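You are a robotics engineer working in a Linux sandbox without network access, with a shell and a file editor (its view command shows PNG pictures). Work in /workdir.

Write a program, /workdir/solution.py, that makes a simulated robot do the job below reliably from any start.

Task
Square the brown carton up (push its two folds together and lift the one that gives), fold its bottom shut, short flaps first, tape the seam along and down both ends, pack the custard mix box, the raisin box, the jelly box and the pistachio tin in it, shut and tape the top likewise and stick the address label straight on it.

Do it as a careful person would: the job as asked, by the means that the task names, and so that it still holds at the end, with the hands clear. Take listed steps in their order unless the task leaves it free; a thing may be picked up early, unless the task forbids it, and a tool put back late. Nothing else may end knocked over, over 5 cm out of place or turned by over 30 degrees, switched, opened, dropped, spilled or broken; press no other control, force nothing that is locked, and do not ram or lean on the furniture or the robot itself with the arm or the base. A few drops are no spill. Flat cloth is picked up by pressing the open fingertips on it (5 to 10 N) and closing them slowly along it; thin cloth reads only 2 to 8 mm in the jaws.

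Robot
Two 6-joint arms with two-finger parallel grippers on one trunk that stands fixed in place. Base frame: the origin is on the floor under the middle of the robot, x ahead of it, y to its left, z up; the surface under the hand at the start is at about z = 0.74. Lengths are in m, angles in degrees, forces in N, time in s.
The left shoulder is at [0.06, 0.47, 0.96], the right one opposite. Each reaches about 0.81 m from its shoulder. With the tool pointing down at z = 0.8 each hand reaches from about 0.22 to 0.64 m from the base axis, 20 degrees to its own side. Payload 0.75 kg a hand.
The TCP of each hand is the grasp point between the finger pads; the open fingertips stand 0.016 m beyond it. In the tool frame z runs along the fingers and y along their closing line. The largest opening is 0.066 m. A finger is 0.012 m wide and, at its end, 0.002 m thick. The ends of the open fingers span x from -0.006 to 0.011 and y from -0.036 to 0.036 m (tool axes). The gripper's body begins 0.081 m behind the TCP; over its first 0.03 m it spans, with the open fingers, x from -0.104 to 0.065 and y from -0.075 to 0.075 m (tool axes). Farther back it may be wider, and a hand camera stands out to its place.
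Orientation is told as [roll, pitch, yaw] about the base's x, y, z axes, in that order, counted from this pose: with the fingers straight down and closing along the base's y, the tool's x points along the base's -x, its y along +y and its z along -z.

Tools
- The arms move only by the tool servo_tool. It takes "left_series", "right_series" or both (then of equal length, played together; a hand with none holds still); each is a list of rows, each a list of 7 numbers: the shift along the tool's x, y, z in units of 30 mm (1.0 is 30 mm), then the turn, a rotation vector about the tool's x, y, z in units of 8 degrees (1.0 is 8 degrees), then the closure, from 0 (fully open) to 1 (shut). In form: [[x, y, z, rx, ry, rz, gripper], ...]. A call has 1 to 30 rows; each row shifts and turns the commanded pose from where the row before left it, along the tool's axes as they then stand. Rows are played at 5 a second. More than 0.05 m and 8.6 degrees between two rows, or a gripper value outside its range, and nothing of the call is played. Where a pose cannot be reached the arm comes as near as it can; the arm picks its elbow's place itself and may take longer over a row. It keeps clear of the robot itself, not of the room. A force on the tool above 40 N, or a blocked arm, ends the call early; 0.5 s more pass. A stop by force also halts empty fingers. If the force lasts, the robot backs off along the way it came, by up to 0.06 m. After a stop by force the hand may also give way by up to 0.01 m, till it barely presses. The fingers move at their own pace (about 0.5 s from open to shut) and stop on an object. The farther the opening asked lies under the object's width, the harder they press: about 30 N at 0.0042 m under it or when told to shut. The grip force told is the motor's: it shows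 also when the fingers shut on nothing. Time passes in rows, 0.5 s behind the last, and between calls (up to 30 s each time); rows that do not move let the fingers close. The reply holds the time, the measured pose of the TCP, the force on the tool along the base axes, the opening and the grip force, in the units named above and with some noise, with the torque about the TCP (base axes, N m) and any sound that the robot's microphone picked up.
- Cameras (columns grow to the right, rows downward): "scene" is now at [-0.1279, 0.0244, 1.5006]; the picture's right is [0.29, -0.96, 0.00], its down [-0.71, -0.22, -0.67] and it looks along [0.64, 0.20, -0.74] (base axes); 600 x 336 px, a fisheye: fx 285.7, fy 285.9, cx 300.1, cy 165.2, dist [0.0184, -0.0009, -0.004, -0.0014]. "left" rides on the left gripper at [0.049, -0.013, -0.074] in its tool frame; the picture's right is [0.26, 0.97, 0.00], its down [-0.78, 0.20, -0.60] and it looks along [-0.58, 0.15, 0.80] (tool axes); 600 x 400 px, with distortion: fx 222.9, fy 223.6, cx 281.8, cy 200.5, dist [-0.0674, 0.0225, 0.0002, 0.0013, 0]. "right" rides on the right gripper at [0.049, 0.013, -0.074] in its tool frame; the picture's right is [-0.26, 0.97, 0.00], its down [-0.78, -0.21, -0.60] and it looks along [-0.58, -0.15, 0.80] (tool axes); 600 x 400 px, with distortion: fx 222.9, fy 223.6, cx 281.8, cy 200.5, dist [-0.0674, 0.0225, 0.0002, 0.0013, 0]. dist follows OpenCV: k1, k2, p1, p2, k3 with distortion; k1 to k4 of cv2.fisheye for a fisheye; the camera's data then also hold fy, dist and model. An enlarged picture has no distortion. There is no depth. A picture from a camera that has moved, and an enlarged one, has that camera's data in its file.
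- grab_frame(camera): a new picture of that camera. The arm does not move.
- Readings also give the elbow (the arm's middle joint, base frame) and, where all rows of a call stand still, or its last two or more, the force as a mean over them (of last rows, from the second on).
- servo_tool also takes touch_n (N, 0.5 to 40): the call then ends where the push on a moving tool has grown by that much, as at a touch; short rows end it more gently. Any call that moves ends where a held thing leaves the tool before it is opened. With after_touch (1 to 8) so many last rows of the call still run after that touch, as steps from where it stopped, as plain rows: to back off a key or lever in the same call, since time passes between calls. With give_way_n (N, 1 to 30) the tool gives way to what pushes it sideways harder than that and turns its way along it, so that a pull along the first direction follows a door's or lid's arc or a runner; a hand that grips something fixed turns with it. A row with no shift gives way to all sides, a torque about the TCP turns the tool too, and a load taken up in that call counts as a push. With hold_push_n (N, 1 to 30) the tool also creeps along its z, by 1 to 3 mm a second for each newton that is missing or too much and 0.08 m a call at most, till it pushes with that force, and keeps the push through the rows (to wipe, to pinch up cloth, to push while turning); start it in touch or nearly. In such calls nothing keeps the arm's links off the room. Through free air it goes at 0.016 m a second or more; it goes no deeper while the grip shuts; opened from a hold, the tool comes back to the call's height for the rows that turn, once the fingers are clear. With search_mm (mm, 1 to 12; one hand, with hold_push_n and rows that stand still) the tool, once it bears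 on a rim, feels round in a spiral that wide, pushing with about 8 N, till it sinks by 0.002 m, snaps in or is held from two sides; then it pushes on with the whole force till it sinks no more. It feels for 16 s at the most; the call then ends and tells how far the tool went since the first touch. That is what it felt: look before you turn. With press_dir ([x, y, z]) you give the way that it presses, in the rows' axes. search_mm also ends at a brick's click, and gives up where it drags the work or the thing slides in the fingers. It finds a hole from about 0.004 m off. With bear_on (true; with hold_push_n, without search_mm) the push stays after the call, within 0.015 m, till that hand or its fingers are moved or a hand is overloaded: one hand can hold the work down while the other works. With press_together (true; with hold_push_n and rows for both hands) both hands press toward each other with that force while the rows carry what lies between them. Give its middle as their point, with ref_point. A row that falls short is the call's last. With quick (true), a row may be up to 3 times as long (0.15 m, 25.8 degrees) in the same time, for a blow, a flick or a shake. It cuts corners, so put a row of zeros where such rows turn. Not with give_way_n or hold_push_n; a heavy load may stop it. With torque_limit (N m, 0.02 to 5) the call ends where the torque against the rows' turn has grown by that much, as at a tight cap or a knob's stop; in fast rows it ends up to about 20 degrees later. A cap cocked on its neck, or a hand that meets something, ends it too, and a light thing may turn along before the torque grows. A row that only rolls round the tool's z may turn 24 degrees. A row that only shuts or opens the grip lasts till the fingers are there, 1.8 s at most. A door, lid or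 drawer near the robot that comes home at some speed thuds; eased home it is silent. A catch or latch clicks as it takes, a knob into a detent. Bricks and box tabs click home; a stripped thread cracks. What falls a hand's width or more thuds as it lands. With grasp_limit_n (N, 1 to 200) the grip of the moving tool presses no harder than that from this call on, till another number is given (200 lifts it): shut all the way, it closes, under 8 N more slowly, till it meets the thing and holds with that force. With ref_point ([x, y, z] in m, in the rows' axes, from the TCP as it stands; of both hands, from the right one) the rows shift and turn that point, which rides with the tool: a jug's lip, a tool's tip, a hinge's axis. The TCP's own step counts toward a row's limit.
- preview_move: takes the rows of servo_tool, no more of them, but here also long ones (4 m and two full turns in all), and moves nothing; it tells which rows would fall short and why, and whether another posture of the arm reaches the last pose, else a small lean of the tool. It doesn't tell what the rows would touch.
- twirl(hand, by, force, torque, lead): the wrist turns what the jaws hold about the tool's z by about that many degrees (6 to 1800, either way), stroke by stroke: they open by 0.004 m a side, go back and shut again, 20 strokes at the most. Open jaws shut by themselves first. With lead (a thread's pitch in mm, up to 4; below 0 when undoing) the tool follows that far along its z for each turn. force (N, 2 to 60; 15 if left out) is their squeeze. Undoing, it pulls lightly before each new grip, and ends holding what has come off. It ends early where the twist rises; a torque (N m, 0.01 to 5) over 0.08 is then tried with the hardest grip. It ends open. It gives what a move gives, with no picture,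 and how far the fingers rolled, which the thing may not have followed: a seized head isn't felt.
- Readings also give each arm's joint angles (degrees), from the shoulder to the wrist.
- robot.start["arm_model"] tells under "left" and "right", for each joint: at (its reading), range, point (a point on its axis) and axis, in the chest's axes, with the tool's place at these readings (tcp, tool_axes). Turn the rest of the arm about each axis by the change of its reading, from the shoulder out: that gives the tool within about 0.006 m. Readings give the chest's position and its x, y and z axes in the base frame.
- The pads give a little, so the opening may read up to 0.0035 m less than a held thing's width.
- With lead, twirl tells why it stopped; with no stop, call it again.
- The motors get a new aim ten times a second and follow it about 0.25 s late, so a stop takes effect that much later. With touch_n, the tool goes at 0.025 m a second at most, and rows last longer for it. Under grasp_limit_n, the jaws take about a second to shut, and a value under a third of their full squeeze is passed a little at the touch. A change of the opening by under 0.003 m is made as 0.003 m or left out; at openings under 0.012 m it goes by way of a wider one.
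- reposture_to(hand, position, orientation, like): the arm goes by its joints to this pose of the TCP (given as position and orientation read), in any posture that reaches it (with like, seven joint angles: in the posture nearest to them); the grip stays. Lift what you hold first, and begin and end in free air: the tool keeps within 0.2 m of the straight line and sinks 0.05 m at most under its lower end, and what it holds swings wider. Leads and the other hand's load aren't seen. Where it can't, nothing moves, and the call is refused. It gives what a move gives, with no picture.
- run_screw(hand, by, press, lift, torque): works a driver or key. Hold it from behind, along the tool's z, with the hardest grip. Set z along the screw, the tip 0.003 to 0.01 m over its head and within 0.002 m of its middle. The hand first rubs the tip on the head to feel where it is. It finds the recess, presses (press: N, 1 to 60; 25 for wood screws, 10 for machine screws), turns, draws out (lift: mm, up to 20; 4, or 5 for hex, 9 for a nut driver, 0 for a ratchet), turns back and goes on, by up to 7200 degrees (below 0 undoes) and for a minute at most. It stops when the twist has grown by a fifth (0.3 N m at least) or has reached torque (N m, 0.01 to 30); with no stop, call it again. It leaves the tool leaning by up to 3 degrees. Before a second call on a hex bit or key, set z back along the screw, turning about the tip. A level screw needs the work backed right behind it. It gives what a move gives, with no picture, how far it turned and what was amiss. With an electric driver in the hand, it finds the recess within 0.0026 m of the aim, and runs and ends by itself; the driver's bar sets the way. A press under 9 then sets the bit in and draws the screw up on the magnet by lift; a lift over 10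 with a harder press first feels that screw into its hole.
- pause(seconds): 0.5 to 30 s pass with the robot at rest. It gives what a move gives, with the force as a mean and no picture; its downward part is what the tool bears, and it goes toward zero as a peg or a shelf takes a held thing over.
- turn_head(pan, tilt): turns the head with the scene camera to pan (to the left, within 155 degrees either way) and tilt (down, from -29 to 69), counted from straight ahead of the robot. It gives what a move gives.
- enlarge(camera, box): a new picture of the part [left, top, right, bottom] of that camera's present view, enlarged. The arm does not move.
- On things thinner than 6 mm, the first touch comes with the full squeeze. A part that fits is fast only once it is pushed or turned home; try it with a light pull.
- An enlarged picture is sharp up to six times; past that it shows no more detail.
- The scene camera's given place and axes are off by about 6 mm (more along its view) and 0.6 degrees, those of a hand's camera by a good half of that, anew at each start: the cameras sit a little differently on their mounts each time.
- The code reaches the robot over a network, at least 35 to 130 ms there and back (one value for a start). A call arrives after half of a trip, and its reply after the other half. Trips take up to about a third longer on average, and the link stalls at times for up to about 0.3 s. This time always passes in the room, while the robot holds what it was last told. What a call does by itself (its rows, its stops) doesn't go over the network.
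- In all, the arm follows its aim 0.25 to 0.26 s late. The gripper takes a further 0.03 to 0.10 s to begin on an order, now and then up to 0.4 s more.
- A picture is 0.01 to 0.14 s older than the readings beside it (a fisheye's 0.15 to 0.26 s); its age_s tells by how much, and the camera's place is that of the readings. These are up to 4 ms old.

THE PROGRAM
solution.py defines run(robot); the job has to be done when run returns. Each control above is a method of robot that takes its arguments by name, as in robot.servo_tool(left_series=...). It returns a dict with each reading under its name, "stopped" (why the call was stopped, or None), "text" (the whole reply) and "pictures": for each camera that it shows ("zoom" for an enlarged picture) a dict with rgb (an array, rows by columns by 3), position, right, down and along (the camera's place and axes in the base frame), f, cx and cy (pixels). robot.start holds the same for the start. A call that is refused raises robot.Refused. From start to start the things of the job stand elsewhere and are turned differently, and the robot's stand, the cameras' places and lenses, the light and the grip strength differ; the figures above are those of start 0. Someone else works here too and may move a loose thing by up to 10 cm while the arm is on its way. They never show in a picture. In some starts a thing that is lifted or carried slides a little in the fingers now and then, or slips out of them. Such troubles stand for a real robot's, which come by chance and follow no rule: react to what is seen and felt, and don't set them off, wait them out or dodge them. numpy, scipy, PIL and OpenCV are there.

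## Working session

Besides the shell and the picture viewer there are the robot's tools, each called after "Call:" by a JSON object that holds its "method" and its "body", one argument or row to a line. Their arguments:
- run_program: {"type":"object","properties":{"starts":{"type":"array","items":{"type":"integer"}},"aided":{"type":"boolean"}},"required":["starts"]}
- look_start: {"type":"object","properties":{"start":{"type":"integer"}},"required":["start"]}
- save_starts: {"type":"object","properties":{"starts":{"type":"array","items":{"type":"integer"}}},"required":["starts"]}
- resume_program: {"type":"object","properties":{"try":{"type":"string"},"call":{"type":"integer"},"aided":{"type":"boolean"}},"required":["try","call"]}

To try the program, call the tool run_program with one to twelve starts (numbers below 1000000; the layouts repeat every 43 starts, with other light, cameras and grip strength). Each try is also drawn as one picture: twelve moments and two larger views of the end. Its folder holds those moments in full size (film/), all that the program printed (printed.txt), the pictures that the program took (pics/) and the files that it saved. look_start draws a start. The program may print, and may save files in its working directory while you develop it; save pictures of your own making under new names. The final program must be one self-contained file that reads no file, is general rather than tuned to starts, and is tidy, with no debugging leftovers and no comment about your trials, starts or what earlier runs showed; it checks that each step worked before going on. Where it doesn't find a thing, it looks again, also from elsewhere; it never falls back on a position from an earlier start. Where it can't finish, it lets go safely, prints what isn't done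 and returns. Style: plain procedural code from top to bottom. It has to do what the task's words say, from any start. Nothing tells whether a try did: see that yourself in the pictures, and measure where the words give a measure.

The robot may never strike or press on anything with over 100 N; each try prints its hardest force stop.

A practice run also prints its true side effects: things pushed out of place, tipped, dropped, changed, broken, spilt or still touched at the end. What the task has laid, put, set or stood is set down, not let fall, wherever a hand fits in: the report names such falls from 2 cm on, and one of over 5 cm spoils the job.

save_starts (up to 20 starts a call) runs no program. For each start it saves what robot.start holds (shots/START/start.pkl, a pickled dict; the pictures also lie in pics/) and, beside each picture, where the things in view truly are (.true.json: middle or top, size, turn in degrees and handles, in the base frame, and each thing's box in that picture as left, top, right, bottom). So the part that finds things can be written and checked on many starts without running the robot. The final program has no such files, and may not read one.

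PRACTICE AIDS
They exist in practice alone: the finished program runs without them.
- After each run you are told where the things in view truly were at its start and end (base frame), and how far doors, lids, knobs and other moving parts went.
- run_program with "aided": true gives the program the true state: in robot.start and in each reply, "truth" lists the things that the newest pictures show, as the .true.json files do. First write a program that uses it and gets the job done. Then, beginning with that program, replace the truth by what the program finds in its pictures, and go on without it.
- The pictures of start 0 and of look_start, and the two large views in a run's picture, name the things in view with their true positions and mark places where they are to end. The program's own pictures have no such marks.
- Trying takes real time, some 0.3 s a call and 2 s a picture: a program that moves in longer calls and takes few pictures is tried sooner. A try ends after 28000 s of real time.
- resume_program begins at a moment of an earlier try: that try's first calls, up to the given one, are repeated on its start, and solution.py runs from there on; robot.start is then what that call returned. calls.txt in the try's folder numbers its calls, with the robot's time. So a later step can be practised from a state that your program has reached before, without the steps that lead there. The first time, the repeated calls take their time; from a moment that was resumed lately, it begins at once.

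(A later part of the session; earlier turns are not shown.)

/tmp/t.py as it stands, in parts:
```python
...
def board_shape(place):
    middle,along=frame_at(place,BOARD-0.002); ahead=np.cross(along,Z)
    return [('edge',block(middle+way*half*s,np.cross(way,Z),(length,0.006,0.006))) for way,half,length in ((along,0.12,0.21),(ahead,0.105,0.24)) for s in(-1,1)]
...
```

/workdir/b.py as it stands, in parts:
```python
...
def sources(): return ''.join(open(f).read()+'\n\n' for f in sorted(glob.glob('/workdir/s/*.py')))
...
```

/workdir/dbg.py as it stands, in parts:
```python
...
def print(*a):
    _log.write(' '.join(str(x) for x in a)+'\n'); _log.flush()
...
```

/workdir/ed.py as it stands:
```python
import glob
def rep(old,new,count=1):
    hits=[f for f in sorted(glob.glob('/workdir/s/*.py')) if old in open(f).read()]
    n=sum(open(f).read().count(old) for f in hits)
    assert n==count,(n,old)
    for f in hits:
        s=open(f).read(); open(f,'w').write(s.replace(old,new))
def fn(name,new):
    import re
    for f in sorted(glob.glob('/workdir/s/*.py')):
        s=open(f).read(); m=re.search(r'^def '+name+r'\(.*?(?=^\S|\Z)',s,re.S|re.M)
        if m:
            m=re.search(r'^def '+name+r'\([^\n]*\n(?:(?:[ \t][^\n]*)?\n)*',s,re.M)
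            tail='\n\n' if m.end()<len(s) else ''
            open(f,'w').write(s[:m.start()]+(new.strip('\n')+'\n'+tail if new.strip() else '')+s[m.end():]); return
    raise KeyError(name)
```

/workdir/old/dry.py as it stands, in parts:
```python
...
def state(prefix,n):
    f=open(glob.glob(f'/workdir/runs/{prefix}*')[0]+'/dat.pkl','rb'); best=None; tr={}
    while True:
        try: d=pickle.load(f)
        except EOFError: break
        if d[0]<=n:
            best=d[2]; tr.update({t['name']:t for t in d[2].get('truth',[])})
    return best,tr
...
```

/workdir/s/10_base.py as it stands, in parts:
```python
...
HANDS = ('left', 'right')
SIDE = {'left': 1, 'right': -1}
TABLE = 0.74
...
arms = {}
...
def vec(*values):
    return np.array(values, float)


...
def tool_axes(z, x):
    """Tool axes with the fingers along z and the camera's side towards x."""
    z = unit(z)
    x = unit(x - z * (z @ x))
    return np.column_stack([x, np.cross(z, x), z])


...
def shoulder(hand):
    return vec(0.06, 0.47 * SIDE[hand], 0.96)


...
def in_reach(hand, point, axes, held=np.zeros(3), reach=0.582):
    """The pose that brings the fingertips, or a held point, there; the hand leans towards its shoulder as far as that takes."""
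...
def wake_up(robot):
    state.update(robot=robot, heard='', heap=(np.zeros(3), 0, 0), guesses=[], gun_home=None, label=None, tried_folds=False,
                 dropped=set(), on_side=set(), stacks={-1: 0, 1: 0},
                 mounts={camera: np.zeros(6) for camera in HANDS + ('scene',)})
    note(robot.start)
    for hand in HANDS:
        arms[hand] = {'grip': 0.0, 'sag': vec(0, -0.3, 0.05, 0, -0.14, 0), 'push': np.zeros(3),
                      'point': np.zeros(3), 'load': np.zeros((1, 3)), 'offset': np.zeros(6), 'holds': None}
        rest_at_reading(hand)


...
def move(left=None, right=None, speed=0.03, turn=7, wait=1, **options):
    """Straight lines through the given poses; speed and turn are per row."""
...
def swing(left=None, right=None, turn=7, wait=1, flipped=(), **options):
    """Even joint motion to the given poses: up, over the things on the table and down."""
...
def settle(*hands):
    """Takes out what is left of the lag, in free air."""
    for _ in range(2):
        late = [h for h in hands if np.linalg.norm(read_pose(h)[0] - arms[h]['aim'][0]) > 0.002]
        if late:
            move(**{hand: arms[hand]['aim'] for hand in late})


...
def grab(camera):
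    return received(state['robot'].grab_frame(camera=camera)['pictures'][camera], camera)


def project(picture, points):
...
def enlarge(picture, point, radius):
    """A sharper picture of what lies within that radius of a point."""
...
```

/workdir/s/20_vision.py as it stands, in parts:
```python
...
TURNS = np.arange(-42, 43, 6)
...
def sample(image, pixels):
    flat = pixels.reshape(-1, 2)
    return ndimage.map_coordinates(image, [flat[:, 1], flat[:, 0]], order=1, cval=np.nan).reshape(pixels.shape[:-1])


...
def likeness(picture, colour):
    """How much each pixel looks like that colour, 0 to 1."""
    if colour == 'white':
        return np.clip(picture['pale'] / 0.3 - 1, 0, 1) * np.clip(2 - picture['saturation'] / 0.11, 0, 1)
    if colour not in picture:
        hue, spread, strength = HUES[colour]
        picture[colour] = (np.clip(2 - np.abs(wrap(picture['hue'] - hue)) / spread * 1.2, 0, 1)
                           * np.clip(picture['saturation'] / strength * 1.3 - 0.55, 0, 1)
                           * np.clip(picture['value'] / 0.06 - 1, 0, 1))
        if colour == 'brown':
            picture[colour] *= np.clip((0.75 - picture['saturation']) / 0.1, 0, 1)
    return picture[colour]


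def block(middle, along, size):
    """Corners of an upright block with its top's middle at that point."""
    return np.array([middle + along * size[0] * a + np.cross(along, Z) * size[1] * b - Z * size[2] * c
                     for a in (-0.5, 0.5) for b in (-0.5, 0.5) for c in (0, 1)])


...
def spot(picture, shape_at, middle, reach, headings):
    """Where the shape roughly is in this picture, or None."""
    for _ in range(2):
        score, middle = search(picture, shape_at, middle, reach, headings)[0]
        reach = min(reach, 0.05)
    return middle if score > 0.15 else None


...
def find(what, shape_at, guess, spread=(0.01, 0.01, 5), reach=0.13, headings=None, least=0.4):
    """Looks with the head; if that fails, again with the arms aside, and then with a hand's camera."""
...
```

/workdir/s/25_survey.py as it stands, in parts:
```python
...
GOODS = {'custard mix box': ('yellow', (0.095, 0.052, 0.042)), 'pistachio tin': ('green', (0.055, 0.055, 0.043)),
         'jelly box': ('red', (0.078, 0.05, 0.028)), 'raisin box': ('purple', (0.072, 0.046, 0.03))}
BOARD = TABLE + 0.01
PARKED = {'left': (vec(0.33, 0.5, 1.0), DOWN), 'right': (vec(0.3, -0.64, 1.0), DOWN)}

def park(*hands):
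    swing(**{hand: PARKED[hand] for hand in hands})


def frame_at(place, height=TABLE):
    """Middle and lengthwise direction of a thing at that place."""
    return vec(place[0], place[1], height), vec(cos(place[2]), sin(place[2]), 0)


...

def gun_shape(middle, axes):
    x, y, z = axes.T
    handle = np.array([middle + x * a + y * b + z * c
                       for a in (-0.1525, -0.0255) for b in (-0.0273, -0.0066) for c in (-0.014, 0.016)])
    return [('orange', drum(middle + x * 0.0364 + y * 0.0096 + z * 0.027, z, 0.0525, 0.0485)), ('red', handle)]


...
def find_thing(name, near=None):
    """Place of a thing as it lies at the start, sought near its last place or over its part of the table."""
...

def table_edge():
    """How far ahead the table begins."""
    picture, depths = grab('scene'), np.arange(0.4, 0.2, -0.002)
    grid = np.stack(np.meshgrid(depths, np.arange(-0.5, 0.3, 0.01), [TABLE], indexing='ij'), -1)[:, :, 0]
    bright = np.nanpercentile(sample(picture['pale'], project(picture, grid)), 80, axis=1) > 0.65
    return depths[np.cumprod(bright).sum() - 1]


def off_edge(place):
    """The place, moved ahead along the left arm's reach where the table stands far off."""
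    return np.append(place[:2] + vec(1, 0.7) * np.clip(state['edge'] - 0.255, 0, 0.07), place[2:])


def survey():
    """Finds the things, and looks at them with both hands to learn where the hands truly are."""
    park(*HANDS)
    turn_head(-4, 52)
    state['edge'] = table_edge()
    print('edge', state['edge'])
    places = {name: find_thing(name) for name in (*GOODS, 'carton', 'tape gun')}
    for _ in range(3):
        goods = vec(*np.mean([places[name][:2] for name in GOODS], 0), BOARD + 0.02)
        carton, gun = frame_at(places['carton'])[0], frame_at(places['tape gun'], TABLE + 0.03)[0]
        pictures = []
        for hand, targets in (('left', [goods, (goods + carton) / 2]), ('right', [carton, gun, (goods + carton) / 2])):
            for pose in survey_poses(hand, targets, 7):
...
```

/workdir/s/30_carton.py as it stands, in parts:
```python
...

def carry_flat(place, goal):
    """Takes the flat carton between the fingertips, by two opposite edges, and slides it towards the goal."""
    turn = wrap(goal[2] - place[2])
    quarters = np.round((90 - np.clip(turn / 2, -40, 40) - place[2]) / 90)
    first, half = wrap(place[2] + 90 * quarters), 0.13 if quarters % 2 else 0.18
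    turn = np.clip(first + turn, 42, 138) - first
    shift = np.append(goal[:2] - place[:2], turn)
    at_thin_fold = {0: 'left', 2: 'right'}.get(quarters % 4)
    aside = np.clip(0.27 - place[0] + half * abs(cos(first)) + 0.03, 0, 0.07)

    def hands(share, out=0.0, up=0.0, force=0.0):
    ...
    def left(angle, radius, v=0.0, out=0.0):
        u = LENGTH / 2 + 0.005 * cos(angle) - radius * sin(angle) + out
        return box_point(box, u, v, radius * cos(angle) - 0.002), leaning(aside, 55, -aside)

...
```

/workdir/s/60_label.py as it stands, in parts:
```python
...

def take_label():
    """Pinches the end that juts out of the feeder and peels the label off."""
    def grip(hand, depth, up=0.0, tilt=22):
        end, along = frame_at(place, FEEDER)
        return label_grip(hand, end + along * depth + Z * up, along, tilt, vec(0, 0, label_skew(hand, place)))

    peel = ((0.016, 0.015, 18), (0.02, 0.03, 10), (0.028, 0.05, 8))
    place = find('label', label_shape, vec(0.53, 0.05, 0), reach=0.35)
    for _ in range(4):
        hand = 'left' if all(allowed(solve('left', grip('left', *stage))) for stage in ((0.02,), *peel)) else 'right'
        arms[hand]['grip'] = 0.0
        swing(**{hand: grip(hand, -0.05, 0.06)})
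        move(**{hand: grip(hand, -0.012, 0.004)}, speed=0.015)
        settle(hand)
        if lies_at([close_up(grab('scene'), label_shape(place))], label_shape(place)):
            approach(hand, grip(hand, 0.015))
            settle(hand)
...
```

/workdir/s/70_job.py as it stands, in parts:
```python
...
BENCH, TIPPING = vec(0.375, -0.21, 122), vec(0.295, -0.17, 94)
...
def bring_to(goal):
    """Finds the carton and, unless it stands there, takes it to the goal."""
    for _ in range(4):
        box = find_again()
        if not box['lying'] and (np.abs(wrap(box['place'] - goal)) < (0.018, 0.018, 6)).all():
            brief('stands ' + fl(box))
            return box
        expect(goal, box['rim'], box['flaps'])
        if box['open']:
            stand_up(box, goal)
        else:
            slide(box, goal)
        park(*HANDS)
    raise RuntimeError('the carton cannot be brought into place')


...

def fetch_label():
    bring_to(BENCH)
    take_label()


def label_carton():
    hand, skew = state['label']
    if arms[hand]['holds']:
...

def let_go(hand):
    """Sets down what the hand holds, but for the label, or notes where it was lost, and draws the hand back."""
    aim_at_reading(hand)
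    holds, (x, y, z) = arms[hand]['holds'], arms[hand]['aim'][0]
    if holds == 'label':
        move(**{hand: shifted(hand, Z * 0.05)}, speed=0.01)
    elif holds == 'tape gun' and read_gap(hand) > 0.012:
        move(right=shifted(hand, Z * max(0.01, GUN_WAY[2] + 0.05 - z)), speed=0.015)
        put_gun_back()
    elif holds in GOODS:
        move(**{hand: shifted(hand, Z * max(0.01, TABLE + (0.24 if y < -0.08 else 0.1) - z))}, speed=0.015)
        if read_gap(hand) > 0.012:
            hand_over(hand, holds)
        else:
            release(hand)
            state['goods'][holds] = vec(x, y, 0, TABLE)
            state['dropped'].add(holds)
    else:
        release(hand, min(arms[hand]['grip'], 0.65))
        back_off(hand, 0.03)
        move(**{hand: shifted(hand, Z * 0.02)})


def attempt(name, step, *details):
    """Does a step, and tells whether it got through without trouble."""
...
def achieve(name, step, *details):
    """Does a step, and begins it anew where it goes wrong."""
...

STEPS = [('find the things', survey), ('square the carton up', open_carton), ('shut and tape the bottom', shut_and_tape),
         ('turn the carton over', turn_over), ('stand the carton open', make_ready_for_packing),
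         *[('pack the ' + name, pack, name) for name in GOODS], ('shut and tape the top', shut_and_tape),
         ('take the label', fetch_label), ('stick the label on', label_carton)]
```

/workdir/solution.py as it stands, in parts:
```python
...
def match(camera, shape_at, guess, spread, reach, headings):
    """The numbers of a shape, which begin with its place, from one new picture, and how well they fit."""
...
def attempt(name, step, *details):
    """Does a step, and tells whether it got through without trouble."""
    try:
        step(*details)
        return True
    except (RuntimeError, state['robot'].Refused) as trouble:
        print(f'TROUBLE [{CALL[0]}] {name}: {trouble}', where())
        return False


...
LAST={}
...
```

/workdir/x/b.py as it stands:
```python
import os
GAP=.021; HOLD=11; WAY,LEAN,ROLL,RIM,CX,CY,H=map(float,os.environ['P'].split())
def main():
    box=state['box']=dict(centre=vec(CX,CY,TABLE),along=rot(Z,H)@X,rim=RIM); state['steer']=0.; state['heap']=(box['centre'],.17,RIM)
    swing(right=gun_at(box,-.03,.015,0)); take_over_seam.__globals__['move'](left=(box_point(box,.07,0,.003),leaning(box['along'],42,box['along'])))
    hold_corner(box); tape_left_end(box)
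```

```bash
cd /workdir && cat > /tmp/e.py <<'E'
from ed import *
rep("""    if colour not in picture:
        hue, spread""","""    if colour == 'edge':
        slope = ndimage.gaussian_gradient_magnitude(np.log(picture['value'] + 0.03), 1.2)
        return np.clip(slope / 0.012 - 0.25, 0, 1) * np.clip(2 - ndimage.maximum_filter(picture['saturation'], 7) / 0.15, 0, 1)
    if colour not in picture:
        hue, spread""")
fn('table_edge','''def table_goes_on(start, way, width):
    """How far the table goes on from a point in that direction, seen over that width to either side."""
    picture, steps = grab('scene'), np.arange(0, 0.2, 0.002)
    grid = start + way * steps[:, None, None] + np.cross(Z, way) * np.arange(-width, width, 0.01)[:, None]
    bright = np.nanpercentile(sample(picture['pale'], project(picture, grid)), 80, axis=1) > 0.65
    return steps[max(np.cumprod(bright).sum() - 1, 0)]
''')
rep("state['edge'] = table_edge()","state['edge'] = 0.4 - table_goes_on(vec(0.4, -0.1, TABLE), -X, 0.4)")
rep("BOARD = TABLE + 0.01\n","BOARD, BOARD_SIZE = TABLE + 0.01, (0.24, 0.21)\n")
rep('''def gun_shape(middle, axes):''','''def board_shape(place):
    """The four edges of the board that the goods stand on."""
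    middle, along = frame_at(place, BOARD - 0.002)
    return [('edge', block(middle + way * side * length / 2, np.cross(way, Z), (width, 0.006, 0.006)))
            for way, (length, width) in ((along, BOARD_SIZE), (np.cross(along, Z), BOARD_SIZE[::-1])) for side in (-1, 1)]


def gun_shape(middle, axes):''')
rep("gun_home=None, label=None,","gun_home=None, label=None, board=None,")
rep("""        carry_flat(place, goal)
        park(*HANDS)
        place = goal""","""        if np.linalg.norm(place[:2] - shoulder('left')[:2]) > 0.88:
            place = shove('right', place, (0.36, 0.26), 0.1)
        else:
            carry_flat(place, goal)
            park(*HANDS)
            place = goal""")
rep('''def take_label():''','''def take_label(place):''')
rep("""    place = find('label', label_shape, vec(0.53, 0.05, 0), reach=0.35)
    for _ in range(4):""","""    for _ in range(4):""")
fn('fetch_label','''def fetch_label():
    """Takes the label, with the carton drawn nearer where the feeder stands behind it."""
    place = find('label', label_shape, vec(0.53, 0.05, 0), reach=0.35)
    end, along = frame_at(place)
    bring_to(BENCH if (end - along * 0.12)[1] > -0.03 else off_edge(TIPPING))
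    take_label(place)
''')
rep('''def let_go(hand):''','''def put_board_back():
    if state['board'] is None:
        return
    home = state['board'][0]
    bring_to(vec(0.34, max(home[1] - 0.228, -0.29), 94))
    for _ in range(4):
        place = state['board'][1] = find_board(state['board'][1], 0.05)
        if place[1] < home[1] + 0.03:
            return
        state['board'][1] = shove('left', place, BOARD_SIZE, place[1] - home[1] - 0.01)
    raise RuntimeError('the board does not go back to its place')


def let_go(hand):''')
s=open('/workdir/s/70_job.py').read()
s=s[:s.index("STEPS = [")]+'''STEPS = [('find the things', survey), ('make room', make_room), ('square the carton up', open_carton),
         ('shut and tape the bottom', shut_and_tape), ('turn the carton over', turn_over),
         ('stand the carton open', make_ready_for_packing), *[('pack the ' + name, pack, name) for name in GOODS],
         ('shut and tape the top', shut_and_tape), ('take the label', fetch_label), ('stick the label on', label_carton),
         ('leave the board in its place', put_board_back)]


def run(robot):
    wake_up(robot)
    for number, step in enumerate(STEPS):
        if not achieve(*step):
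            for hand in HANDS:
                if arms[hand]['holds']:
                    attempt(f'empty the {hand} hand', put_down_here, hand)
            attempt('move the arms aside', park, *HANDS)
            print('Not done:', '; '.join(name for name, *_ in STEPS[number:]))
            return
    print('Done: the carton is packed, taped and labelled.')
'''
open('/workdir/s/70_job.py','w').write(s)
open('/workdir/s/27_room.py','w').write('''# ---------------------------------------------------------------- making room

def shove(hand, place, size, distance):
    """Pushes a flat thing towards the other hand, with both open fingertips at its edge. Gives where it should be then."""
    quarters = int(np.round((90 - place[2]) / 90))
    middle, way = frame_at(place + vec(0, 0, 90 * quarters + 90 + 90 * SIDE[hand]))

    def tips(travel, up=0.002):
        return {hand: in_reach(hand, middle + way * (travel - size[quarters % 2] / 2 - 0.006) + Z * up, tool_axes(-Z, -way))}

    arms[hand]['grip'] = 0.0
    swing(**tips(-0.016, 0.11))
    move(**tips(-0.016, 0.02), speed=0.015)
    settle(hand)
    for travel in (-0.016, distance + 0.004):
        move(**tips(travel), speed=0.008, free=False, push={hand: -Z * 2})
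    move(**tips(distance - 0.015, 0.006), speed=0.008, free=False)
    move(**tips(distance - 0.015, 0.11), speed=0.02)
    park(hand)
    return place + vec(*way[:2], 0) * distance


def find_board(guess, reach, turns=TURNS / 2):
    for more in (0, 0.08):
        picture = enlarge(grab('scene'), frame_at(guess)[0], 0.18 + reach + more)
        place = spot(picture, board_shape, guess, reach + more, guess[2] + turns)
        if place is not None:
            print('board', place)
            return place
    raise RuntimeError('the board is not to be seen')


def make_room():
    """Where the board with the goods lies in front of the robot, pushes it to the left."""
    for _ in range(3):
        middle = vec(*np.mean([state['places'][name][:2] for name in GOODS], 0), 0)
        if middle[1] > 0.07:
            return
        place = find_board(middle, 0.012, np.arange(0, 180, 3))
        room = table_goes_on(frame_at(place)[0] + Y * 0.14, Y, 0.06) + 0.07
        print('room', room)
        goal = shove('right', place, BOARD_SIZE, min(0.125 - place[1], room))
        state['board'] = [place if state['board'] is None else state['board'][0], goal]
        for name in GOODS:
            state['places'][name] = find_thing(name, state['places'][name] + goal - place)
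            state['goods'][name] = np.append(state['places'][name], BOARD)
    raise RuntimeError('the board cannot be pushed aside')
''')
E
PYTHONPATH=.:$PYTHONPATH python3 /tmp/e.py && cat dry.py | head -70; python3 - <<'E'
import numpy as np
for n,(x,y) in {1:(399,-195),3:(441,-208),5:(433,-212),7:(388,-249),8:(486,-104),9:(401,-248),15:(391,-238),21:(440,-220),2:(418,-392)}.items(): print(n,round(np.hypot(x-60,y-470)))
E
```

```text
"""dry.py [truthRUN N]: run solution.py on an ideal robot from /tmp/from.pkl or start 19"""
import sys,os,pickle,builtins,traceback,json,glob,numpy as np
import b as B
if os.path.exists('/tmp/from.pkl'): d=pickle.load(open('/tmp/from.pkl','rb')); st,tr=d[2],dict(d[3]); sent={h:d[1][h]['sent'] for h in d[1]}
else:
    st=pickle.load(open('/workdir/shots/19/start.pkl','rb')); tr={t['name']:t for t in json.load(open('/workdir/shots/19/pics/000_scene.true.json'))['things']}; sent=None
if len(sys.argv)>2: tr.update([x for x in B.load(sys.argv[1]) if x[0]<=int(sys.argv[2])][-1][3])
src=open('/workdir/solution.py').read().replace("open('log.txt','w')","open('/tmp/dry.log','w')").replace("open('dat.pkl','wb')","open('/dev/null','wb')")
L={'DRY':1}; exec(src,L); globals().update({k:L[k] for k in 'vec solve chain Rotation HANDS rot X Y Z DOWN TIP'.split()})
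L['JOINT_LAG']*=0
BOX={'rail':((-.022,-.075,-.141),(.022,.075,-.097)),'mount':((-.106,-.025,-.166),(0,.025,-.097)),'cam':((0,-.012,-.116),(.066,.012,-.086)),'motor':((-.03,-.03,-.246),(.03,.03,-.141)),'fing':((-.02,-.04,-.097),(.02,.04,-.056))}
GR={n:np.stack(np.meshgrid(*[np.linspace(x,y,max(2,int((y-x)/.02)+1)) for x,y in zip(a,b)]),-1).reshape(-1,3) for n,(a,b) in BOX.items()}
A=np.radians(np.arange(0,360,20)); GUN=np.array([(x,y,z) for z in(-.029,0,.029) for x,y in [(-.105+.055*np.cos(a),.058+.055*np.sin(a)) for a in A]+[(.012*np.cos(a),.012*np.sin(a)) for a in A[::3]]+[(-x,.033+d) for x in np.arange(.16,.3,.02) for d in(-.012,.012)]+[(-x,-.012+x*.19) for x in np.arange(.02,.16,.02)]])
GR['tip']=np.array([(0,0,-z) for z in(0,.02,.04)])
def cloud(h,q):
    (p,R),_,pt=chain(h,q); P=[];N=[]
    for n,g in GR.items():
        g=g+(vec(0,-.013 if h=='left' else .013,0) if n=='cam' else 0); P.append(p+g@R.T); N+=[n]*len(g)
    for k in np.linspace(0,1,8):
        for o in np.vstack([np.eye(3),-np.eye(3)])*.03: P.append([pt[2]+(pt[3]-pt[2])*k+o]); N.append('arm')
    if h=='right' and L['arms'][h]['point'].any():
        m,A=L['held_gun'](L['state']['gun']); g=m+(GUN+L['ROLLER'])@A.T; P.append(p+g@R.T); N+=['gun']*len(g)
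    return np.vstack(P),N
class Mock:
    Refused=KeyError
    def __init__(s):
        s.r=dict(st); s.r['truth']=list(tr.values()); s.r['stopped']=None; s.r['text']=''; s.r['heard']='rip rip snap'; s.start=dict(s.r); s.n=0
        s.q={h:np.delete(st[h+'_joint angles'],2) for h in HANDS}
        s.P={h:(vec(*st[h+'_position']),Rotation.from_euler('xyz',st[h+'_orientation'],degrees=True).as_matrix()@DOWN) for h in HANDS}
        if sent: s.P={h:(p-R[:,2]*TIP,R) for h,(p,R) in sent.items()}
    def out(s):
        s.n+=1
        for h in HANDS:
            s.r[h+'_position']=list(s.P[h][0]); s.r[h+'_orientation']=list(Rotation.from_matrix(s.P[h][1]@DOWN).as_euler('xyz',degrees=True)); s.r[h+'_joint angles']=list(np.insert(s.q[h],2,0)); s.r[h+'_force']=[0,0,0]
            s.r[h+'_finger_gap']=L.get('GAP',.004) if L['arms'][h]['grip']>.9 else .066
        pic=dict(rgb=np.zeros((336,600,3),np.uint8),position=vec(-.13,0,1.5),right=-Y,down=vec(-.8,0,-.6),along=vec(.6,0,-.8),f=285,cx=300,cy=165)
        return {**s.r,'pictures':{k:pic for k in('scene','left','right','zoom')}}
    def servo_tool(s,left_series=None,right_series=None,**kw):
        S={h:x for h,x in(('left',left_series),('right',right_series)) if x}; gap=(9,);low={h:(9,) for h in HANDS}; w={h:999 for h in HANDS}; jump=0; plat=''; near=(9,)
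        for i in range(len(next(iter(S.values())))):
            for h,x in S.items():
                r=x[i]; p,R=s.P[h]; assert np.linalg.norm(r[:3])*.03<=.05 and np.linalg.norm(r[3:6])*8<=8.6,r
                p,R=s.P[h]=(p+R@vec(*r[:3])*.03,R@Rotation.from_rotvec(np.radians(vec(*r[3:6])*8)).as_matrix()); q=solve(h,(p+R[:,2]*TIP,R),s.q[h]); jump=max(jump,np.abs(q-s.q[h]).max()); s.q[h]=q; w[h]=min(w[h],abs(q[4]))
            C={h:cloud(h,s.q[h]) for h in HANDS}
            D=np.linalg.norm(C['left'][0][:,None]-C['right'][0][None],axis=2); a,b=np.unravel_index(D.argmin(),D.shape)
            gap=min(gap,(round(D[a,b],3),C['left'][1][a],C['right'][1][b]))
            for h in S:
                k=C[h][0][:,2].argmin(); low[h]=min(low[h],(round(C[h][0][k,2]-.74,3),C[h][1][k]))
                bx=L['state'].get('box')
                if bx:
                    o=C[h][0]-bx['centre']; dd=np.maximum.reduce([abs(o@bx['along'])-.11,abs(o@np.cross(bx['along'],Z))-.078,o[:,2]-bx['rim']-.004]); dd[[n in('tip','fing') for n in C[h][1]]]=9; k=dd.argmin(); near=min(near,(round(dd[k],3),h,C[h][1][k]))
                if not(h=='right' and 'gun' in C[h][1]):
                    o=C[h][0]; m=(abs(o[:,1]+.45)<.08)&(abs(o[:,0]-.47)<.16)&(o[:,2]<.81)
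                    if m.any(): plat+=' ONGUN' if 'ONGUN' not in plat else ''
                if ((C[h][0][:,0]<.195)&(C[h][0][:,2]<.845)).any(): plat=f' PLATFORM {h}'
        m=plat
        if near[0]<(-.024 if near[-1]=='gun' else .012): m+=f' BOX{near}'
        if gap[0]<.025: m+=f' GAP{gap}'
        for h in S:
            if low[h][0]<(.03 if low[h][1] not in('tip','fing') else 0): m+=f' LOW {h}{low[h]}'
            if w[h]<12: m+=f' SING {h} {w[h]:.0f}'
        if jump>15: m+=f' JUMP {jump:.0f}'
        if m or V: builtins.print(s.n+1,{h[0]:' '.join(str(int(x)) for x in s.q[h]) for h in S},m.replace('np.float64',''))
        return s.out()
    def __getattr__(s,n): return lambda **k: s.out()
def _sight(camera,shape_at,guess,*a): return np.array(guess,float)
L.update(close_up=lambda *a:None,covered=lambda *a:True,lay_ready=lambda:vec(.39,-.15,93),inbox=lambda n:'',lab=lambda:'')
L.update(shot=lambda *a:None,sight=_sight,lies_at=lambda *a:True,measure_gun=lambda:None,gun_note=lambda t:None,grab=lambda c:None,enlarge=lambda *a:None,brief=lambda t='':builtins.print('   -',t[:30]) if V else None)
V=os.environ.get('V')
try:
1 746
3 778
5 777
7 790
8 715
9 795
15 782
21 788
2 933
```

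```bash
cd /workdir && sed -i "s/shoulder('left')\[:2\]) > 0.88/shoulder('left')[:2]) > 0.86/" s/30_carton.py && cat > clean.py <<'E'
#!/usr/bin/env python3
"""clean.py: the final solution.py, without the logging"""
import re,b,ast,builtins
head=open('/workdir/head.txt').read()
out=[]
for line in b.sources().split('\n'):
    t=line.strip()
    if t.startswith("print(f'TROUBLE"): line=line[:len(line)-len(t)]+"print(f'Trouble while trying to {name}: {trouble}')"
    elif re.match(r"print\('(Not done|Done)",t): pass
    elif re.match(r"(LAST\.clear\(\); )?(brief|print|seen|gun_note)\(|for p in pictures: seen",t): continue
    out.append(line)
src=head+re.sub(r'\n{4,}','\n\n\n','\n'.join(out)).rstrip()+'\n'
tree=ast.parse(src); known=set(dir(builtins)); used={}
for n in ast.walk(tree):
    if isinstance(n,ast.FunctionDef): known.add(n.name)
    elif isinstance(n,ast.arg): known.add(n.arg)
    elif isinstance(n,ast.alias): known.add(n.asname or n.name)
    elif isinstance(n,ast.ExceptHandler) and n.name: known.add(n.name)
    elif isinstance(n,ast.Name):
        if isinstance(n.ctx,ast.Store): known.add(n.id)
        else: used[n.id]=used.get(n.id,0)+1
print('unknown',set(used)-known)
for f in tree.body:
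    if isinstance(f,ast.FunctionDef):
        if f.name not in used and f.name!='run': print('unused function',f.name)
        ld={n.id for n in ast.walk(f) if isinstance(n,ast.Name) and isinstance(n.ctx,ast.Load)}
        st={n.id for n in ast.walk(f) if isinstance(n,ast.Name) and isinstance(n.ctx,ast.Store)}|{n.arg for n in ast.walk(f) if isinstance(n,ast.arg)}
        if st-ld-{'_'}: print('unused in',f.name,st-ld-{'_'})
    elif isinstance(f,ast.Assign):
        for n in ast.walk(f):
            if isinstance(n,ast.Name) and isinstance(n.ctx,ast.Store) and n.id not in used and n.id.isupper(): print('unused',n.id)
open('/workdir/solution.py','w').write(src); print(len(src.split('\n')),'lines, longest',max(map(len,src.split('\n'))))
E
cat > head.txt <<'E'
"""Squares a flat carton up, shuts and tapes its bottom, packs it, shuts and tapes its top and labels it.

Things are found by fitting their outlines to the pictures. The list STEPS at the end gives the order of the work;
each step checks its result, and is begun anew where it has gone wrong.
"""
E
chmod +x clean.py && ./clean.py && ./b.py k,a
```

```text
unknown set()
unused function read_force
unused in measure_gun {'count'}
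2053 lines, longest 151
```

Call:
{"method": "run_program", "body": {
  "starts": [2,45,44,47,48,49,50,52,54,55,56,57],
  "aided": true
}}

```text
start 2: the program ran to its end; ended at 1826 s after 989 calls; force stops 0; side effects: kit board was pushed out of place; picture: runs/101_start2/film.png
truly, at the start (base frame, m): custard mix box middle [0.329, -0.092, 0.771], turned -97.0 degrees; brown carton inside top [0.38, -0.312, 0.818], turned -97.0 degrees; raisin box middle [0.436, -0.116, 0.765], turned -97.0 degrees; jelly box middle [0.457, 0.002, 0.764], turned -13.0 degrees; pistachio tin middle [0.351, 0.031, 0.771], turned -100.0 degrees; address label middle [0.648, -0.159, 0.815], turned -89.0 degrees; brown carton back bottom flap middle [0.317, -0.455, 0.751], turned to 0.0 degrees (shut 90.0, open 0.0); brown carton front bottom flap middle [0.336, -0.306, 0.742], turned to 0.0 degrees (shut 90.0, open 0.0); brown carton left bottom flap middle [0.344, -0.277, 0.748], turned to 0.0 degrees (shut 90.0, open 0.0); brown carton back wall middle [0.408, -0.466, 0.751], turned to 178.0 degrees (shut 90.0, open 0.0); brown carton left wall middle [0.43, -0.288, 0.748], turned to 2.0 degrees (shut 90.0, open 0.0); brown carton back top flap middle [0.498, -0.478, 0.751], turned to 0.0 degrees (shut 90.0, open 0.0); brown carton left top flap middle [0.517, -0.299, 0.748], turned to 0.0 degrees (shut 90.0, open 0.0); brown carton front top flap middle [0.517, -0.329, 0.742], turned to 0.0 degrees (shut 90.0, open 0.0)
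truly, at the end (base frame, m): brown carton middle [0.435, -0.178, 0.795], turned -62.0 degrees; raisin box middle [0.346, -0.178, 0.805], turned 118.0 degrees; red tape gun middle [0.385, -0.429, 0.769], turned 62.0 degrees; brown carton right wall middle [0.419, -0.309, 0.795], turned to 89.7 degrees (shut 90.0, open 0.0); brown carton right top flap middle [0.4, -0.275, 0.844], turned to 89.9 degrees (shut 90.0, open 0.0); brown carton back top flap middle [0.334, -0.234, 0.848], turned to 90.2 degrees (shut 90.0, open 0.0); brown carton back wall middle [0.3, -0.252, 0.795], turned to 90.3 degrees (shut 90.0, open 0.0)
truly, parts that move: brown carton back bottom flap turns from 90 (shut) to 0 (open) degrees: 0 at the start, -11.8 to 90.3 on the way, 90 at the end; brown carton front bottom flap turns from 90 (shut) to 0 (open) degrees: 0 at the start, -1.9 to 90.3 on the way, 90 at the end; brown carton left bottom flap turns from 90 (shut) to 0 (open) degrees: 0 at the start, 0 to 98.6 on the way, 89.7 at the end; brown carton back wall turns from 90 (shut) to 0 (open) degrees: 178 at the start, 45 to 178 on the way, 90.3 at the end; brown carton left wall turns from 90 (shut) to 0 (open) degrees: 2 at the start, 2 to 135 on the way, 89.7 at the end; brown carton back top flap turns from 90 (shut) to 0 (open) degrees: 0 at the start, -51.1 to 90.4 on the way, 90.2 at the end; brown carton left top flap turns from 90 (shut) to 0 (open) degrees: 0 at the start, -12 to 105.5 on the way, 89.9 at the end; brown carton front top flap turns from 90 (shut) to 0 (open) degrees: 0 at the start, -27.6 to 90.3 on the way, 90.3 at the end

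start 45: the program ran to its end; ended at 657 s after 368 calls; force stops 3, the hardest at 40 N; side effects: kit board was pushed out of place; picture: runs/101_start45/film.png
truly, at the start (base frame, m): custard mix box middle [0.329, -0.092, 0.771], turned -97.0 degrees; brown carton inside top [0.38, -0.312, 0.818], turned -97.0 degrees; raisin box middle [0.436, -0.116, 0.765], turned -97.0 degrees; jelly box middle [0.457, 0.002, 0.764], turned -13.0 degrees; pistachio tin middle [0.351, 0.031, 0.771], turned -100.0 degrees; address label middle [0.648, -0.159, 0.815], turned -89.0 degrees; brown carton back bottom flap middle [0.317, -0.455, 0.751], turned to 0.0 degrees (shut 90.0, open 0.0); brown carton back wall middle [0.408, -0.466, 0.751], turned to 178.0 degrees (shut 90.0, open 0.0); brown carton front bottom flap middle [0.336, -0.306, 0.742], turned to 0.0 degrees (shut 90.0, open 0.0); brown carton left bottom flap middle [0.344, -0.277, 0.748], turned to 0.0 degrees (shut 90.0, open 0.0); brown carton left wall middle [0.43, -0.288, 0.748], turned to 2.0 degrees (shut 90.0, open 0.0); brown carton back top flap middle [0.498, -0.478, 0.751], turned to 0.0 degrees (shut 90.0, open 0.0); brown carton front top flap middle [0.517, -0.329, 0.742], turned to 0.0 degrees (shut 90.0, open 0.0); brown carton left top flap middle [0.517, -0.299, 0.748], turned to 0.0 degrees (shut 90.0, open 0.0); goods board middle [0.397, -0.048, 0.745], turned -100.0 degrees
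truly, at the end (base frame, m): brown carton middle [0.311, -0.255, 0.869], turned -59.0 degrees; custard mix box middle [0.364, 0.065, 0.771], turned -95.0 degrees; brown carton inside top [0.376, -0.214, 0.916], turned -59.0 degrees; raisin box middle [0.468, 0.042, 0.765], turned -97.0 degrees; jelly box middle [0.488, 0.158, 0.764], turned -12.0 degrees; address label middle [0.648, -0.159, 0.815], turned -89.0 degrees; brown carton right wall middle [0.432, -0.306, 0.869], turned to 89.8 degrees (shut 90.0, open 0.0); brown carton right bottom flap middle [0.412, -0.273, 0.918], turned to 90.0 degrees (shut 90.0, open 0.0); brown carton front bottom flap middle [0.343, -0.235, 0.922], turned to 90.3 degrees (shut 90.0, open 0.0); brown carton right top flap middle [0.432, -0.306, 0.782], turned to 0.0 degrees (shut 90.0, open 0.0)
truly, parts that move: brown carton back bottom flap turns from 90 (shut) to 0 (open) degrees: 0 at the start, -9.6 to 90.4 on the way, 90.3 at the end; brown carton back wall turns from 90 (shut) to 0 (open) degrees: 178 at the start, 45 to 178 on the way, 90.2 at the end; brown carton front bottom flap turns from 90 (shut) to 0 (open) degrees: 0 at the start, -2.3 to 90.3 on the way, 90.3 at the end; brown carton left bottom flap turns from 90 (shut) to 0 (open) degrees: 0 at the start, 0 to 97.4 on the way, 90 at the end; brown carton left wall turns from 90 (shut) to 0 (open) degrees: 2 at the start, 2 to 135 on the way, 89.8 at the end; brown carton back top flap turns from 90 (shut) to 0 (open) degrees: 0 at the start, -0.9 to 4.7 on the way, 0.2 at the end; brown carton front top flap turns from 90 (shut) to 0 (open) degrees: 0 at the start, -3.2 to 2.4 on the way, 1.4 at the end; brown carton left top flap turns from 90 (shut)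 to 0 (open) degrees: 0 at the start, 0 to 0 on the way, -0 at the end

start 44: the program ran to its end; ended at 1278 s after 675 calls; force stops 0; side effects: none; picture: runs/101_start44/film.png
truly, at the start (base frame, m): brown carton middle [0.396, -0.119, 0.742], turned -88.0 degrees; custard mix box middle [0.338, 0.145, 0.771], turned -87.0 degrees; brown carton inside top [0.349, -0.121, 0.818], turned -88.0 degrees; raisin box middle [0.448, 0.14, 0.765], turned -87.0 degrees; jelly box middle [0.448, 0.26, 0.764], turned -3.0 degrees; pistachio tin middle [0.338, 0.27, 0.771], turned -90.0 degrees; address label middle [0.591, 0.16, 0.815], turned -122.0 degrees; goods board middle [0.398, 0.2, 0.745], turned -90.0 degrees; brown carton left bottom flap middle [0.308, -0.093, 0.748], turned to 0.0 degrees (shut 90.0, open 0.0); brown carton front bottom flap middle [0.305, -0.123, 0.742], turned to 0.0 degrees (shut 90.0, open 0.0); brown carton left wall middle [0.395, -0.089, 0.748], turned to 2.0 degrees (shut 90.0, open 0.0); brown carton back bottom flap middle [0.311, -0.273, 0.751], turned to 0.0 degrees (shut 90.0, open 0.0); brown carton left top flap middle [0.482, -0.086, 0.748], turned to 0.0 degrees (shut 90.0, open 0.0); label feeder middle [0.613, 0.146, 0.777], turned -122.0 degrees; brown carton front top flap middle [0.487, -0.116, 0.742], turned to 0.0 degrees (shut 90.0, open 0.0); brown carton back wall middle [0.402, -0.269, 0.751], turned to 178.0 degrees (shut 90.0, open 0.0)
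truly, at the end (base frame, m): brown carton middle [0.44, -0.176, 0.795], turned -62.0 degrees; raisin box middle [0.351, -0.172, 0.805], turned 118.0 degrees; address label middle [0.345, -0.23, 0.85], turned -152.0 degrees; red tape gun middle [0.533, -0.511, 0.769], turned 9.0 degrees; goods board middle [0.398, 0.2, 0.745], turned -90.0 degrees; brown carton right top flap middle [0.404, -0.274, 0.844], turned to 89.9 degrees (shut 90.0, open 0.0); brown carton right wall middle [0.422, -0.307, 0.795], turned to 89.5 degrees (shut 90.0, open 0.0); brown carton back top flap middle [0.338, -0.232, 0.848], turned to 90.2 degrees (shut 90.0, open 0.0); brown carton back wall middle [0.305, -0.25, 0.795], turned to 90.5 degrees (shut 90.0, open 0.0)
truly, parts that move: brown carton left bottom flap turns from 90 (shut) to 0 (open) degrees: 0 at the start, 0 to 105.6 on the way, 89.7 at the end; brown carton front bottom flap turns from 90 (shut) to 0 (open) degrees: 0 at the start, -4.1 to 90.3 on the way, 90 at the end; brown carton left wall turns from 90 (shut) to 0 (open) degrees: 2 at the start, 2 to 134.5 on the way, 89.5 at the end; brown carton back bottom flap turns from 90 (shut) to 0 (open) degrees: 0 at the start, -12.4 to 90.3 on the way, 90 at the end; brown carton left top flap turns from 90 (shut) to 0 (open) degrees: 0 at the start, -11.1 to 105.7 on the way, 90 at the end; brown carton front top flap turns from 90 (shut) to 0 (open) degrees: 0 at the start, -27.1 to 90.3 on the way, 90.2 at the end; brown carton back wall turns from 90 (shut) to 0 (open) degrees: 178 at the start, 45.5 to 178 on the way, 90.5 at the end; brown carton right bottom flap turns from 90 (shut) to 0 (open) degrees: -0 at the start, -0 to 95.4 on the way, 89.7 at the end

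start 47: the program ran to its end; ended at 1710 s after 937 calls; force stops 0; side effects: none; picture: runs/101_start47/film.png
truly, at the start (base frame, m): brown carton middle [0.403, -0.134, 0.742], turned -84.0 degrees; custard mix box middle [0.323, 0.081, 0.771], turned -92.0 degrees; brown carton inside top [0.356, -0.139, 0.818], turned -84.0 degrees; raisin box middle [0.432, 0.066, 0.765], turned -92.0 degrees; jelly box middle [0.443, 0.186, 0.764], turned -8.0 degrees; pistachio tin middle [0.334, 0.206, 0.771], turned -95.0 degrees; address label middle [0.628, 0.099, 0.815], turned -86.0 degrees; goods board middle [0.388, 0.131, 0.745], turned -95.0 degrees; brown carton left bottom flap middle [0.313, -0.113, 0.748], turned to 0.0 degrees (shut 90.0, open 0.0); brown carton front bottom flap middle [0.312, -0.144, 0.742], turned to 0.0 degrees (shut 90.0, open 0.0); brown carton left wall middle [0.4, -0.104, 0.748], turned to 2.0 degrees (shut 90.0, open 0.0); brown carton back bottom flap middle [0.328, -0.293, 0.751], turned to 0.0 degrees (shut 90.0, open 0.0); brown carton back wall middle [0.419, -0.283, 0.751], turned to 178.0 degrees (shut 90.0, open 0.0); brown carton left top flap middle [0.487, -0.095, 0.748], turned to 0.0 degrees (shut 90.0, open 0.0); brown carton front top flap middle [0.494, -0.125, 0.742], turned to 0.0 degrees (shut 90.0, open 0.0); brown carton back top flap middle [0.51, -0.274, 0.751], turned to 0.0 degrees (shut 90.0, open 0.0)
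truly, at the end (base frame, m): brown carton middle [0.454, -0.191, 0.795], turned -55.0 degrees; raisin box middle [0.364, -0.195, 0.805], turned 125.0 degrees; jelly box middle [0.418, -0.27, 0.803], turned -54.0 degrees; address label middle [0.628, 0.099, 0.815], turned -86.0 degrees; red tape gun middle [0.516, -0.518, 0.769], turned 31.0 degrees; brown carton back top flap middle [0.347, -0.265, 0.878], turned to 38.1 degrees (shut 90.0, open 0.0); brown carton right top flap middle [0.43, -0.291, 0.847], turned to 86.0 degrees (shut 90.0, open 0.0); brown carton right wall middle [0.452, -0.322, 0.795], turned to 89.8 degrees (shut 90.0, open 0.0); brown carton back wall middle [0.328, -0.279, 0.795], turned to 90.2 degrees (shut 90.0, open 0.0)
truly, parts that move: brown carton left bottom flap turns from 90 (shut) to 0 (open) degrees: 0 at the start, 0 to 99.8 on the way, 89.7 at the end; brown carton front bottom flap turns from 90 (shut) to 0 (open) degrees: 0 at the start, -3.7 to 90.3 on the way, 90 at the end; brown carton left wall turns from 90 (shut) to 0 (open) degrees: 2 at the start, 2 to 135 on the way, 89.8 at the end; brown carton back bottom flap turns from 90 (shut) to 0 (open) degrees: 0 at the start, -11.1 to 90.3 on the way, 90 at the end; brown carton back wall turns from 90 (shut) to 0 (open) degrees: 178 at the start, 45 to 178 on the way, 90.2 at the end; brown carton left top flap turns from 90 (shut) to 0 (open) degrees: 0 at the start, -5.1 to 105.2 on the way, 86.2 at the end; brown carton front top flap turns from 90 (shut) to 0 (open) degrees: 0 at the start, -43.5 to 90.3 on the way, 41.4 at the end; brown carton back top flap turns from 90 (shut) to 0 (open) degrees: 0 at the start, -48.4 to 89.5 on the way, 38.1 at the end

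start 48: the program ran to its end; ended at 1761 s after 906 calls; force stops 0; side effects: none; picture: runs/101_start48/film.png
truly, at the start (base frame, m): brown carton middle [0.412, -0.14, 0.742], turned -74.0 degrees; custard mix box middle [0.325, 0.15, 0.771], turned -103.0 degrees; brown carton inside top [0.366, -0.152, 0.818], turned -74.0 degrees; raisin box middle [0.429, 0.115, 0.765], turned -103.0 degrees; jelly box middle [0.462, 0.231, 0.764], turned -19.0 degrees; pistachio tin middle [0.359, 0.27, 0.771], turned -106.0 degrees; address label middle [0.594, 0.128, 0.815], turned -79.0 degrees; brown carton left bottom flap middle [0.319, -0.134, 0.748], turned to 0.0 degrees (shut 90.0, open 0.0); brown carton left wall middle [0.403, -0.111, 0.748], turned to 2.0 degrees (shut 90.0, open 0.0); brown carton front bottom flap middle [0.324, -0.164, 0.742], turned to 0.0 degrees (shut 90.0, open 0.0); goods board middle [0.398, 0.187, 0.745], turned -106.0 degrees; brown carton left top flap middle [0.488, -0.087, 0.748], turned to 0.0 degrees (shut 90.0, open 0.0); brown carton front top flap middle [0.5, -0.115, 0.742], turned to 0.0 degrees (shut 90.0, open 0.0); brown carton back bottom flap middle [0.364, -0.309, 0.751], turned to 0.0 degrees (shut 90.0, open 0.0); brown carton back wall middle [0.452, -0.284, 0.751], turned to 178.0 degrees (shut 90.0, open 0.0); brown carton back top flap middle [0.54, -0.26, 0.751], turned to 0.0 degrees (shut 90.0, open 0.0)
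truly, at the end (base frame, m): brown carton middle [0.439, -0.192, 0.795], turned -63.0 degrees; raisin box middle [0.35, -0.186, 0.805], turned 116.0 degrees; address label middle [0.594, 0.128, 0.815], turned -79.0 degrees; red tape gun middle [0.504, -0.587, 0.769], turned 0.0 degrees; brown carton right wall middle [0.419, -0.321, 0.795], turned to 90.4 degrees (shut 90.0, open 0.0); brown carton right top flap middle [0.402, -0.287, 0.844], turned to 89.9 degrees (shut 90.0, open 0.0); goods board middle [0.398, 0.187, 0.745], turned -106.0 degrees; brown carton back top flap middle [0.336, -0.244, 0.848], turned to 90.2 degrees (shut 90.0, open 0.0); brown carton back wall middle [0.302, -0.261, 0.795], turned to 89.6 degrees (shut 90.0, open 0.0)
truly, parts that move: brown carton left bottom flap turns from 90 (shut) to 0 (open) degrees: 0 at the start, 0 to 105.6 on the way, 89.7 at the end; brown carton left wall turns from 90 (shut) to 0 (open) degrees: 2 at the start, 2 to 135 on the way, 90.4 at the end; brown carton front bottom flap turns from 90 (shut) to 0 (open) degrees: 0 at the start, -3.5 to 90.3 on the way, 90 at the end; brown carton left top flap turns from 90 (shut) to 0 (open) degrees: 0 at the start, -6 to 105 on the way, 90 at the end; brown carton front top flap turns from 90 (shut) to 0 (open) degrees: 0 at the start, -42.5 to 90.3 on the way, 90.3 at the end; brown carton back bottom flap turns from 90 (shut) to 0 (open) degrees: 0 at the start, -10.2 to 90.3 on the way, 90 at the end; brown carton back wall turns from 90 (shut) to 0 (open) degrees: 178 at the start, 45 to 178 on the way, 89.6 at the end; brown carton back top flap turns from 90 (shut) to 0 (open) degrees: 0 at the start, -51.5 to 90.4 on the way, 90.2 at the end

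start 49: the program ran to its end; ended at 817 s after 440 calls; force stops 1, the hardest at 52 N; side effects: none; picture: runs/101_start49/film.png
truly, at the start (base frame, m): brown carton middle [0.381, -0.044, 0.742], turned -79.0 degrees; custard mix box middle [0.405, 0.32, 0.771], turned 113.0 degrees; brown carton inside top [0.335, -0.054, 0.818], turned -79.0 degrees; raisin box middle [0.3, 0.287, 0.765], turned 113.0 degrees; jelly box middle [0.341, 0.174, 0.764], turned -163.0 degrees; pistachio tin middle [0.448, 0.203, 0.771], turned 110.0 degrees; address label middle [0.615, 0.107, 0.815], turned -97.0 degrees; goods board middle [0.367, 0.248, 0.745], turned 110.0 degrees; brown carton left bottom flap middle [0.29, -0.032, 0.748], turned to 0.0 degrees (shut 90.0, open 0.0); brown carton front bottom flap middle [0.292, -0.062, 0.742], turned to 0.0 degrees (shut 90.0, open 0.0); brown carton left wall middle [0.375, -0.015, 0.748], turned to 2.0 degrees (shut 90.0, open 0.0); brown carton back bottom flap middle [0.321, -0.209, 0.751], turned to 0.0 degrees (shut 90.0, open 0.0); brown carton back wall middle [0.411, -0.191, 0.751], turned to 178.0 degrees (shut 90.0, open 0.0); brown carton left top flap middle [0.461, 0.002, 0.748], turned to 0.0 degrees (shut 90.0, open 0.0); brown carton front top flap middle [0.471, -0.026, 0.742], turned to 0.0 degrees (shut 90.0, open 0.0); brown carton back top flap middle [0.501, -0.173, 0.751], turned to 0.0 degrees (shut 90.0, open 0.0)
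truly, at the end (base frame, m): brown carton middle [0.439, -0.242, 0.795], turned -74.0 degrees; custard mix box middle [0.292, -0.033, 0.761], turned 180.0 degrees; brown carton inside top [0.366, -0.263, 0.748], turned -74.0 degrees; raisin box middle [0.3, 0.287, 0.765], turned 113.0 degrees; jelly box middle [0.341, 0.174, 0.764], turned -163.0 degrees; pistachio tin middle [0.448, 0.203, 0.771], turned 110.0 degrees; address label middle [0.615, 0.107, 0.815], turned -97.0 degrees; brown carton right top flap middle [0.394, -0.365, 0.882], turned to -0.4 degrees (shut 90.0, open 0.0); red tape gun middle [0.466, -0.527, 0.769], turned 2.0 degrees; brown carton right wall middle [0.394, -0.365, 0.795], turned to 91.1 degrees (shut 90.0, open 0.0); goods board middle [0.367, 0.248, 0.745], turned 110.0 degrees; brown carton back top flap middle [0.274, -0.286, 0.882], turned to -27.9 degrees (shut 90.0, open 0.0); brown carton right bottom flap middle [0.385, -0.328, 0.745], turned to 89.8 degrees (shut 90.0, open 0.0); brown carton back wall middle [0.291, -0.281, 0.795], turned to 88.9 degrees (shut 90.0, open 0.0); brown carton front top flap middle [0.454, -0.238, 0.883], turned to -23.1 degrees (shut 90.0, open 0.0)
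truly, parts that move: brown carton left bottom flap turns from 90 (shut) to 0 (open) degrees: 0 at the start, 0 to 100.9 on the way, 89.8 at the end; brown carton front bottom flap turns from 90 (shut) to 0 (open) degrees: 0 at the start, -3.3 to 90.3 on the way, 90.1 at the end; brown carton left wall turns from 90 (shut) to 0 (open) degrees: 2 at the start, 2 to 135 on the way, 91.1 at the end; brown carton back bottom flap turns from 90 (shut) to 0 (open) degrees: 0 at the start, -12.1 to 90.3 on the way, 90.1 at the end; brown carton back wall turns from 90 (shut) to 0 (open) degrees: 178 at the start, 45 to 178 on the way, 88.9 at the end; brown carton left top flap turns from 90 (shut) to 0 (open) degrees: 0 at the start, -5.4 to 18.2 on the way, 18.2 at the end; brown carton front top flap turns from 90 (shut) to 0 (open) degrees: 0 at the start, -43.9 to 2.1 on the way, -23.1 at the end; brown carton back top flap turns from 90 (shut) to 0 (open) degrees: 0 at the start, -51.1 to 12 on the way, -27.9 at the end

start 50: the program ran to its end; ended at 1261 s after 655 calls; force stops 0; side effects: none; picture: runs/101_start50/film.png
truly, at the start (base frame, m): brown carton middle [0.398, -0.175, 0.742], turned -98.0 degrees; custard mix box middle [0.35, 0.13, 0.771], turned -105.0 degrees; brown carton inside top [0.351, -0.169, 0.818], turned -98.0 degrees; raisin box middle [0.453, 0.09, 0.765], turned -105.0 degrees; jelly box middle [0.491, 0.204, 0.764], turned -21.0 degrees; pistachio tin middle [0.389, 0.248, 0.771], turned -108.0 degrees; address label middle [0.64, 0.063, 0.815], turned -98.0 degrees; goods board middle [0.424, 0.163, 0.745], turned -108.0 degrees; brown carton left wall middle [0.402, -0.145, 0.748], turned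 to 2.0 degrees (shut 90.0, open 0.0); brown carton left bottom flap middle [0.315, -0.133, 0.748], turned to 0.0 degrees (shut 90.0, open 0.0); brown carton front bottom flap middle [0.308, -0.163, 0.742], turned to 0.0 degrees (shut 90.0, open 0.0); brown carton back wall middle [0.378, -0.324, 0.751], turned to 178.0 degrees (shut 90.0, open 0.0); brown carton left top flap middle [0.489, -0.157, 0.748], turned to 0.0 degrees (shut 90.0, open 0.0); brown carton back bottom flap middle [0.287, -0.311, 0.751], turned to 0.0 degrees (shut 90.0, open 0.0); brown carton front top flap middle [0.488, -0.187, 0.742], turned to 0.0 degrees (shut 90.0, open 0.0); brown carton back top flap middle [0.468, -0.336, 0.751], turned to 0.0 degrees (shut 90.0, open 0.0)
truly, at the end (base frame, m): brown carton middle [0.446, -0.173, 0.795], turned -55.0 degrees; raisin box middle [0.358, -0.179, 0.805], turned 125.0 degrees; address label middle [0.356, -0.237, 0.851], turned -145.0 degrees; red tape gun middle [0.456, -0.552, 0.769], turned 1.0 degrees; brown carton right top flap middle [0.422, -0.274, 0.844], turned to 89.9 degrees (shut 90.0, open 0.0); brown carton right wall middle [0.444, -0.305, 0.795], turned to 89.3 degrees (shut 90.0, open 0.0); brown carton back top flap middle [0.352, -0.24, 0.848], turned to 90.2 degrees (shut 90.0, open 0.0); brown carton back wall middle [0.321, -0.262, 0.795], turned to 90.7 degrees (shut 90.0, open 0.0); goods board middle [0.424, 0.163, 0.745], turned -108.0 degrees
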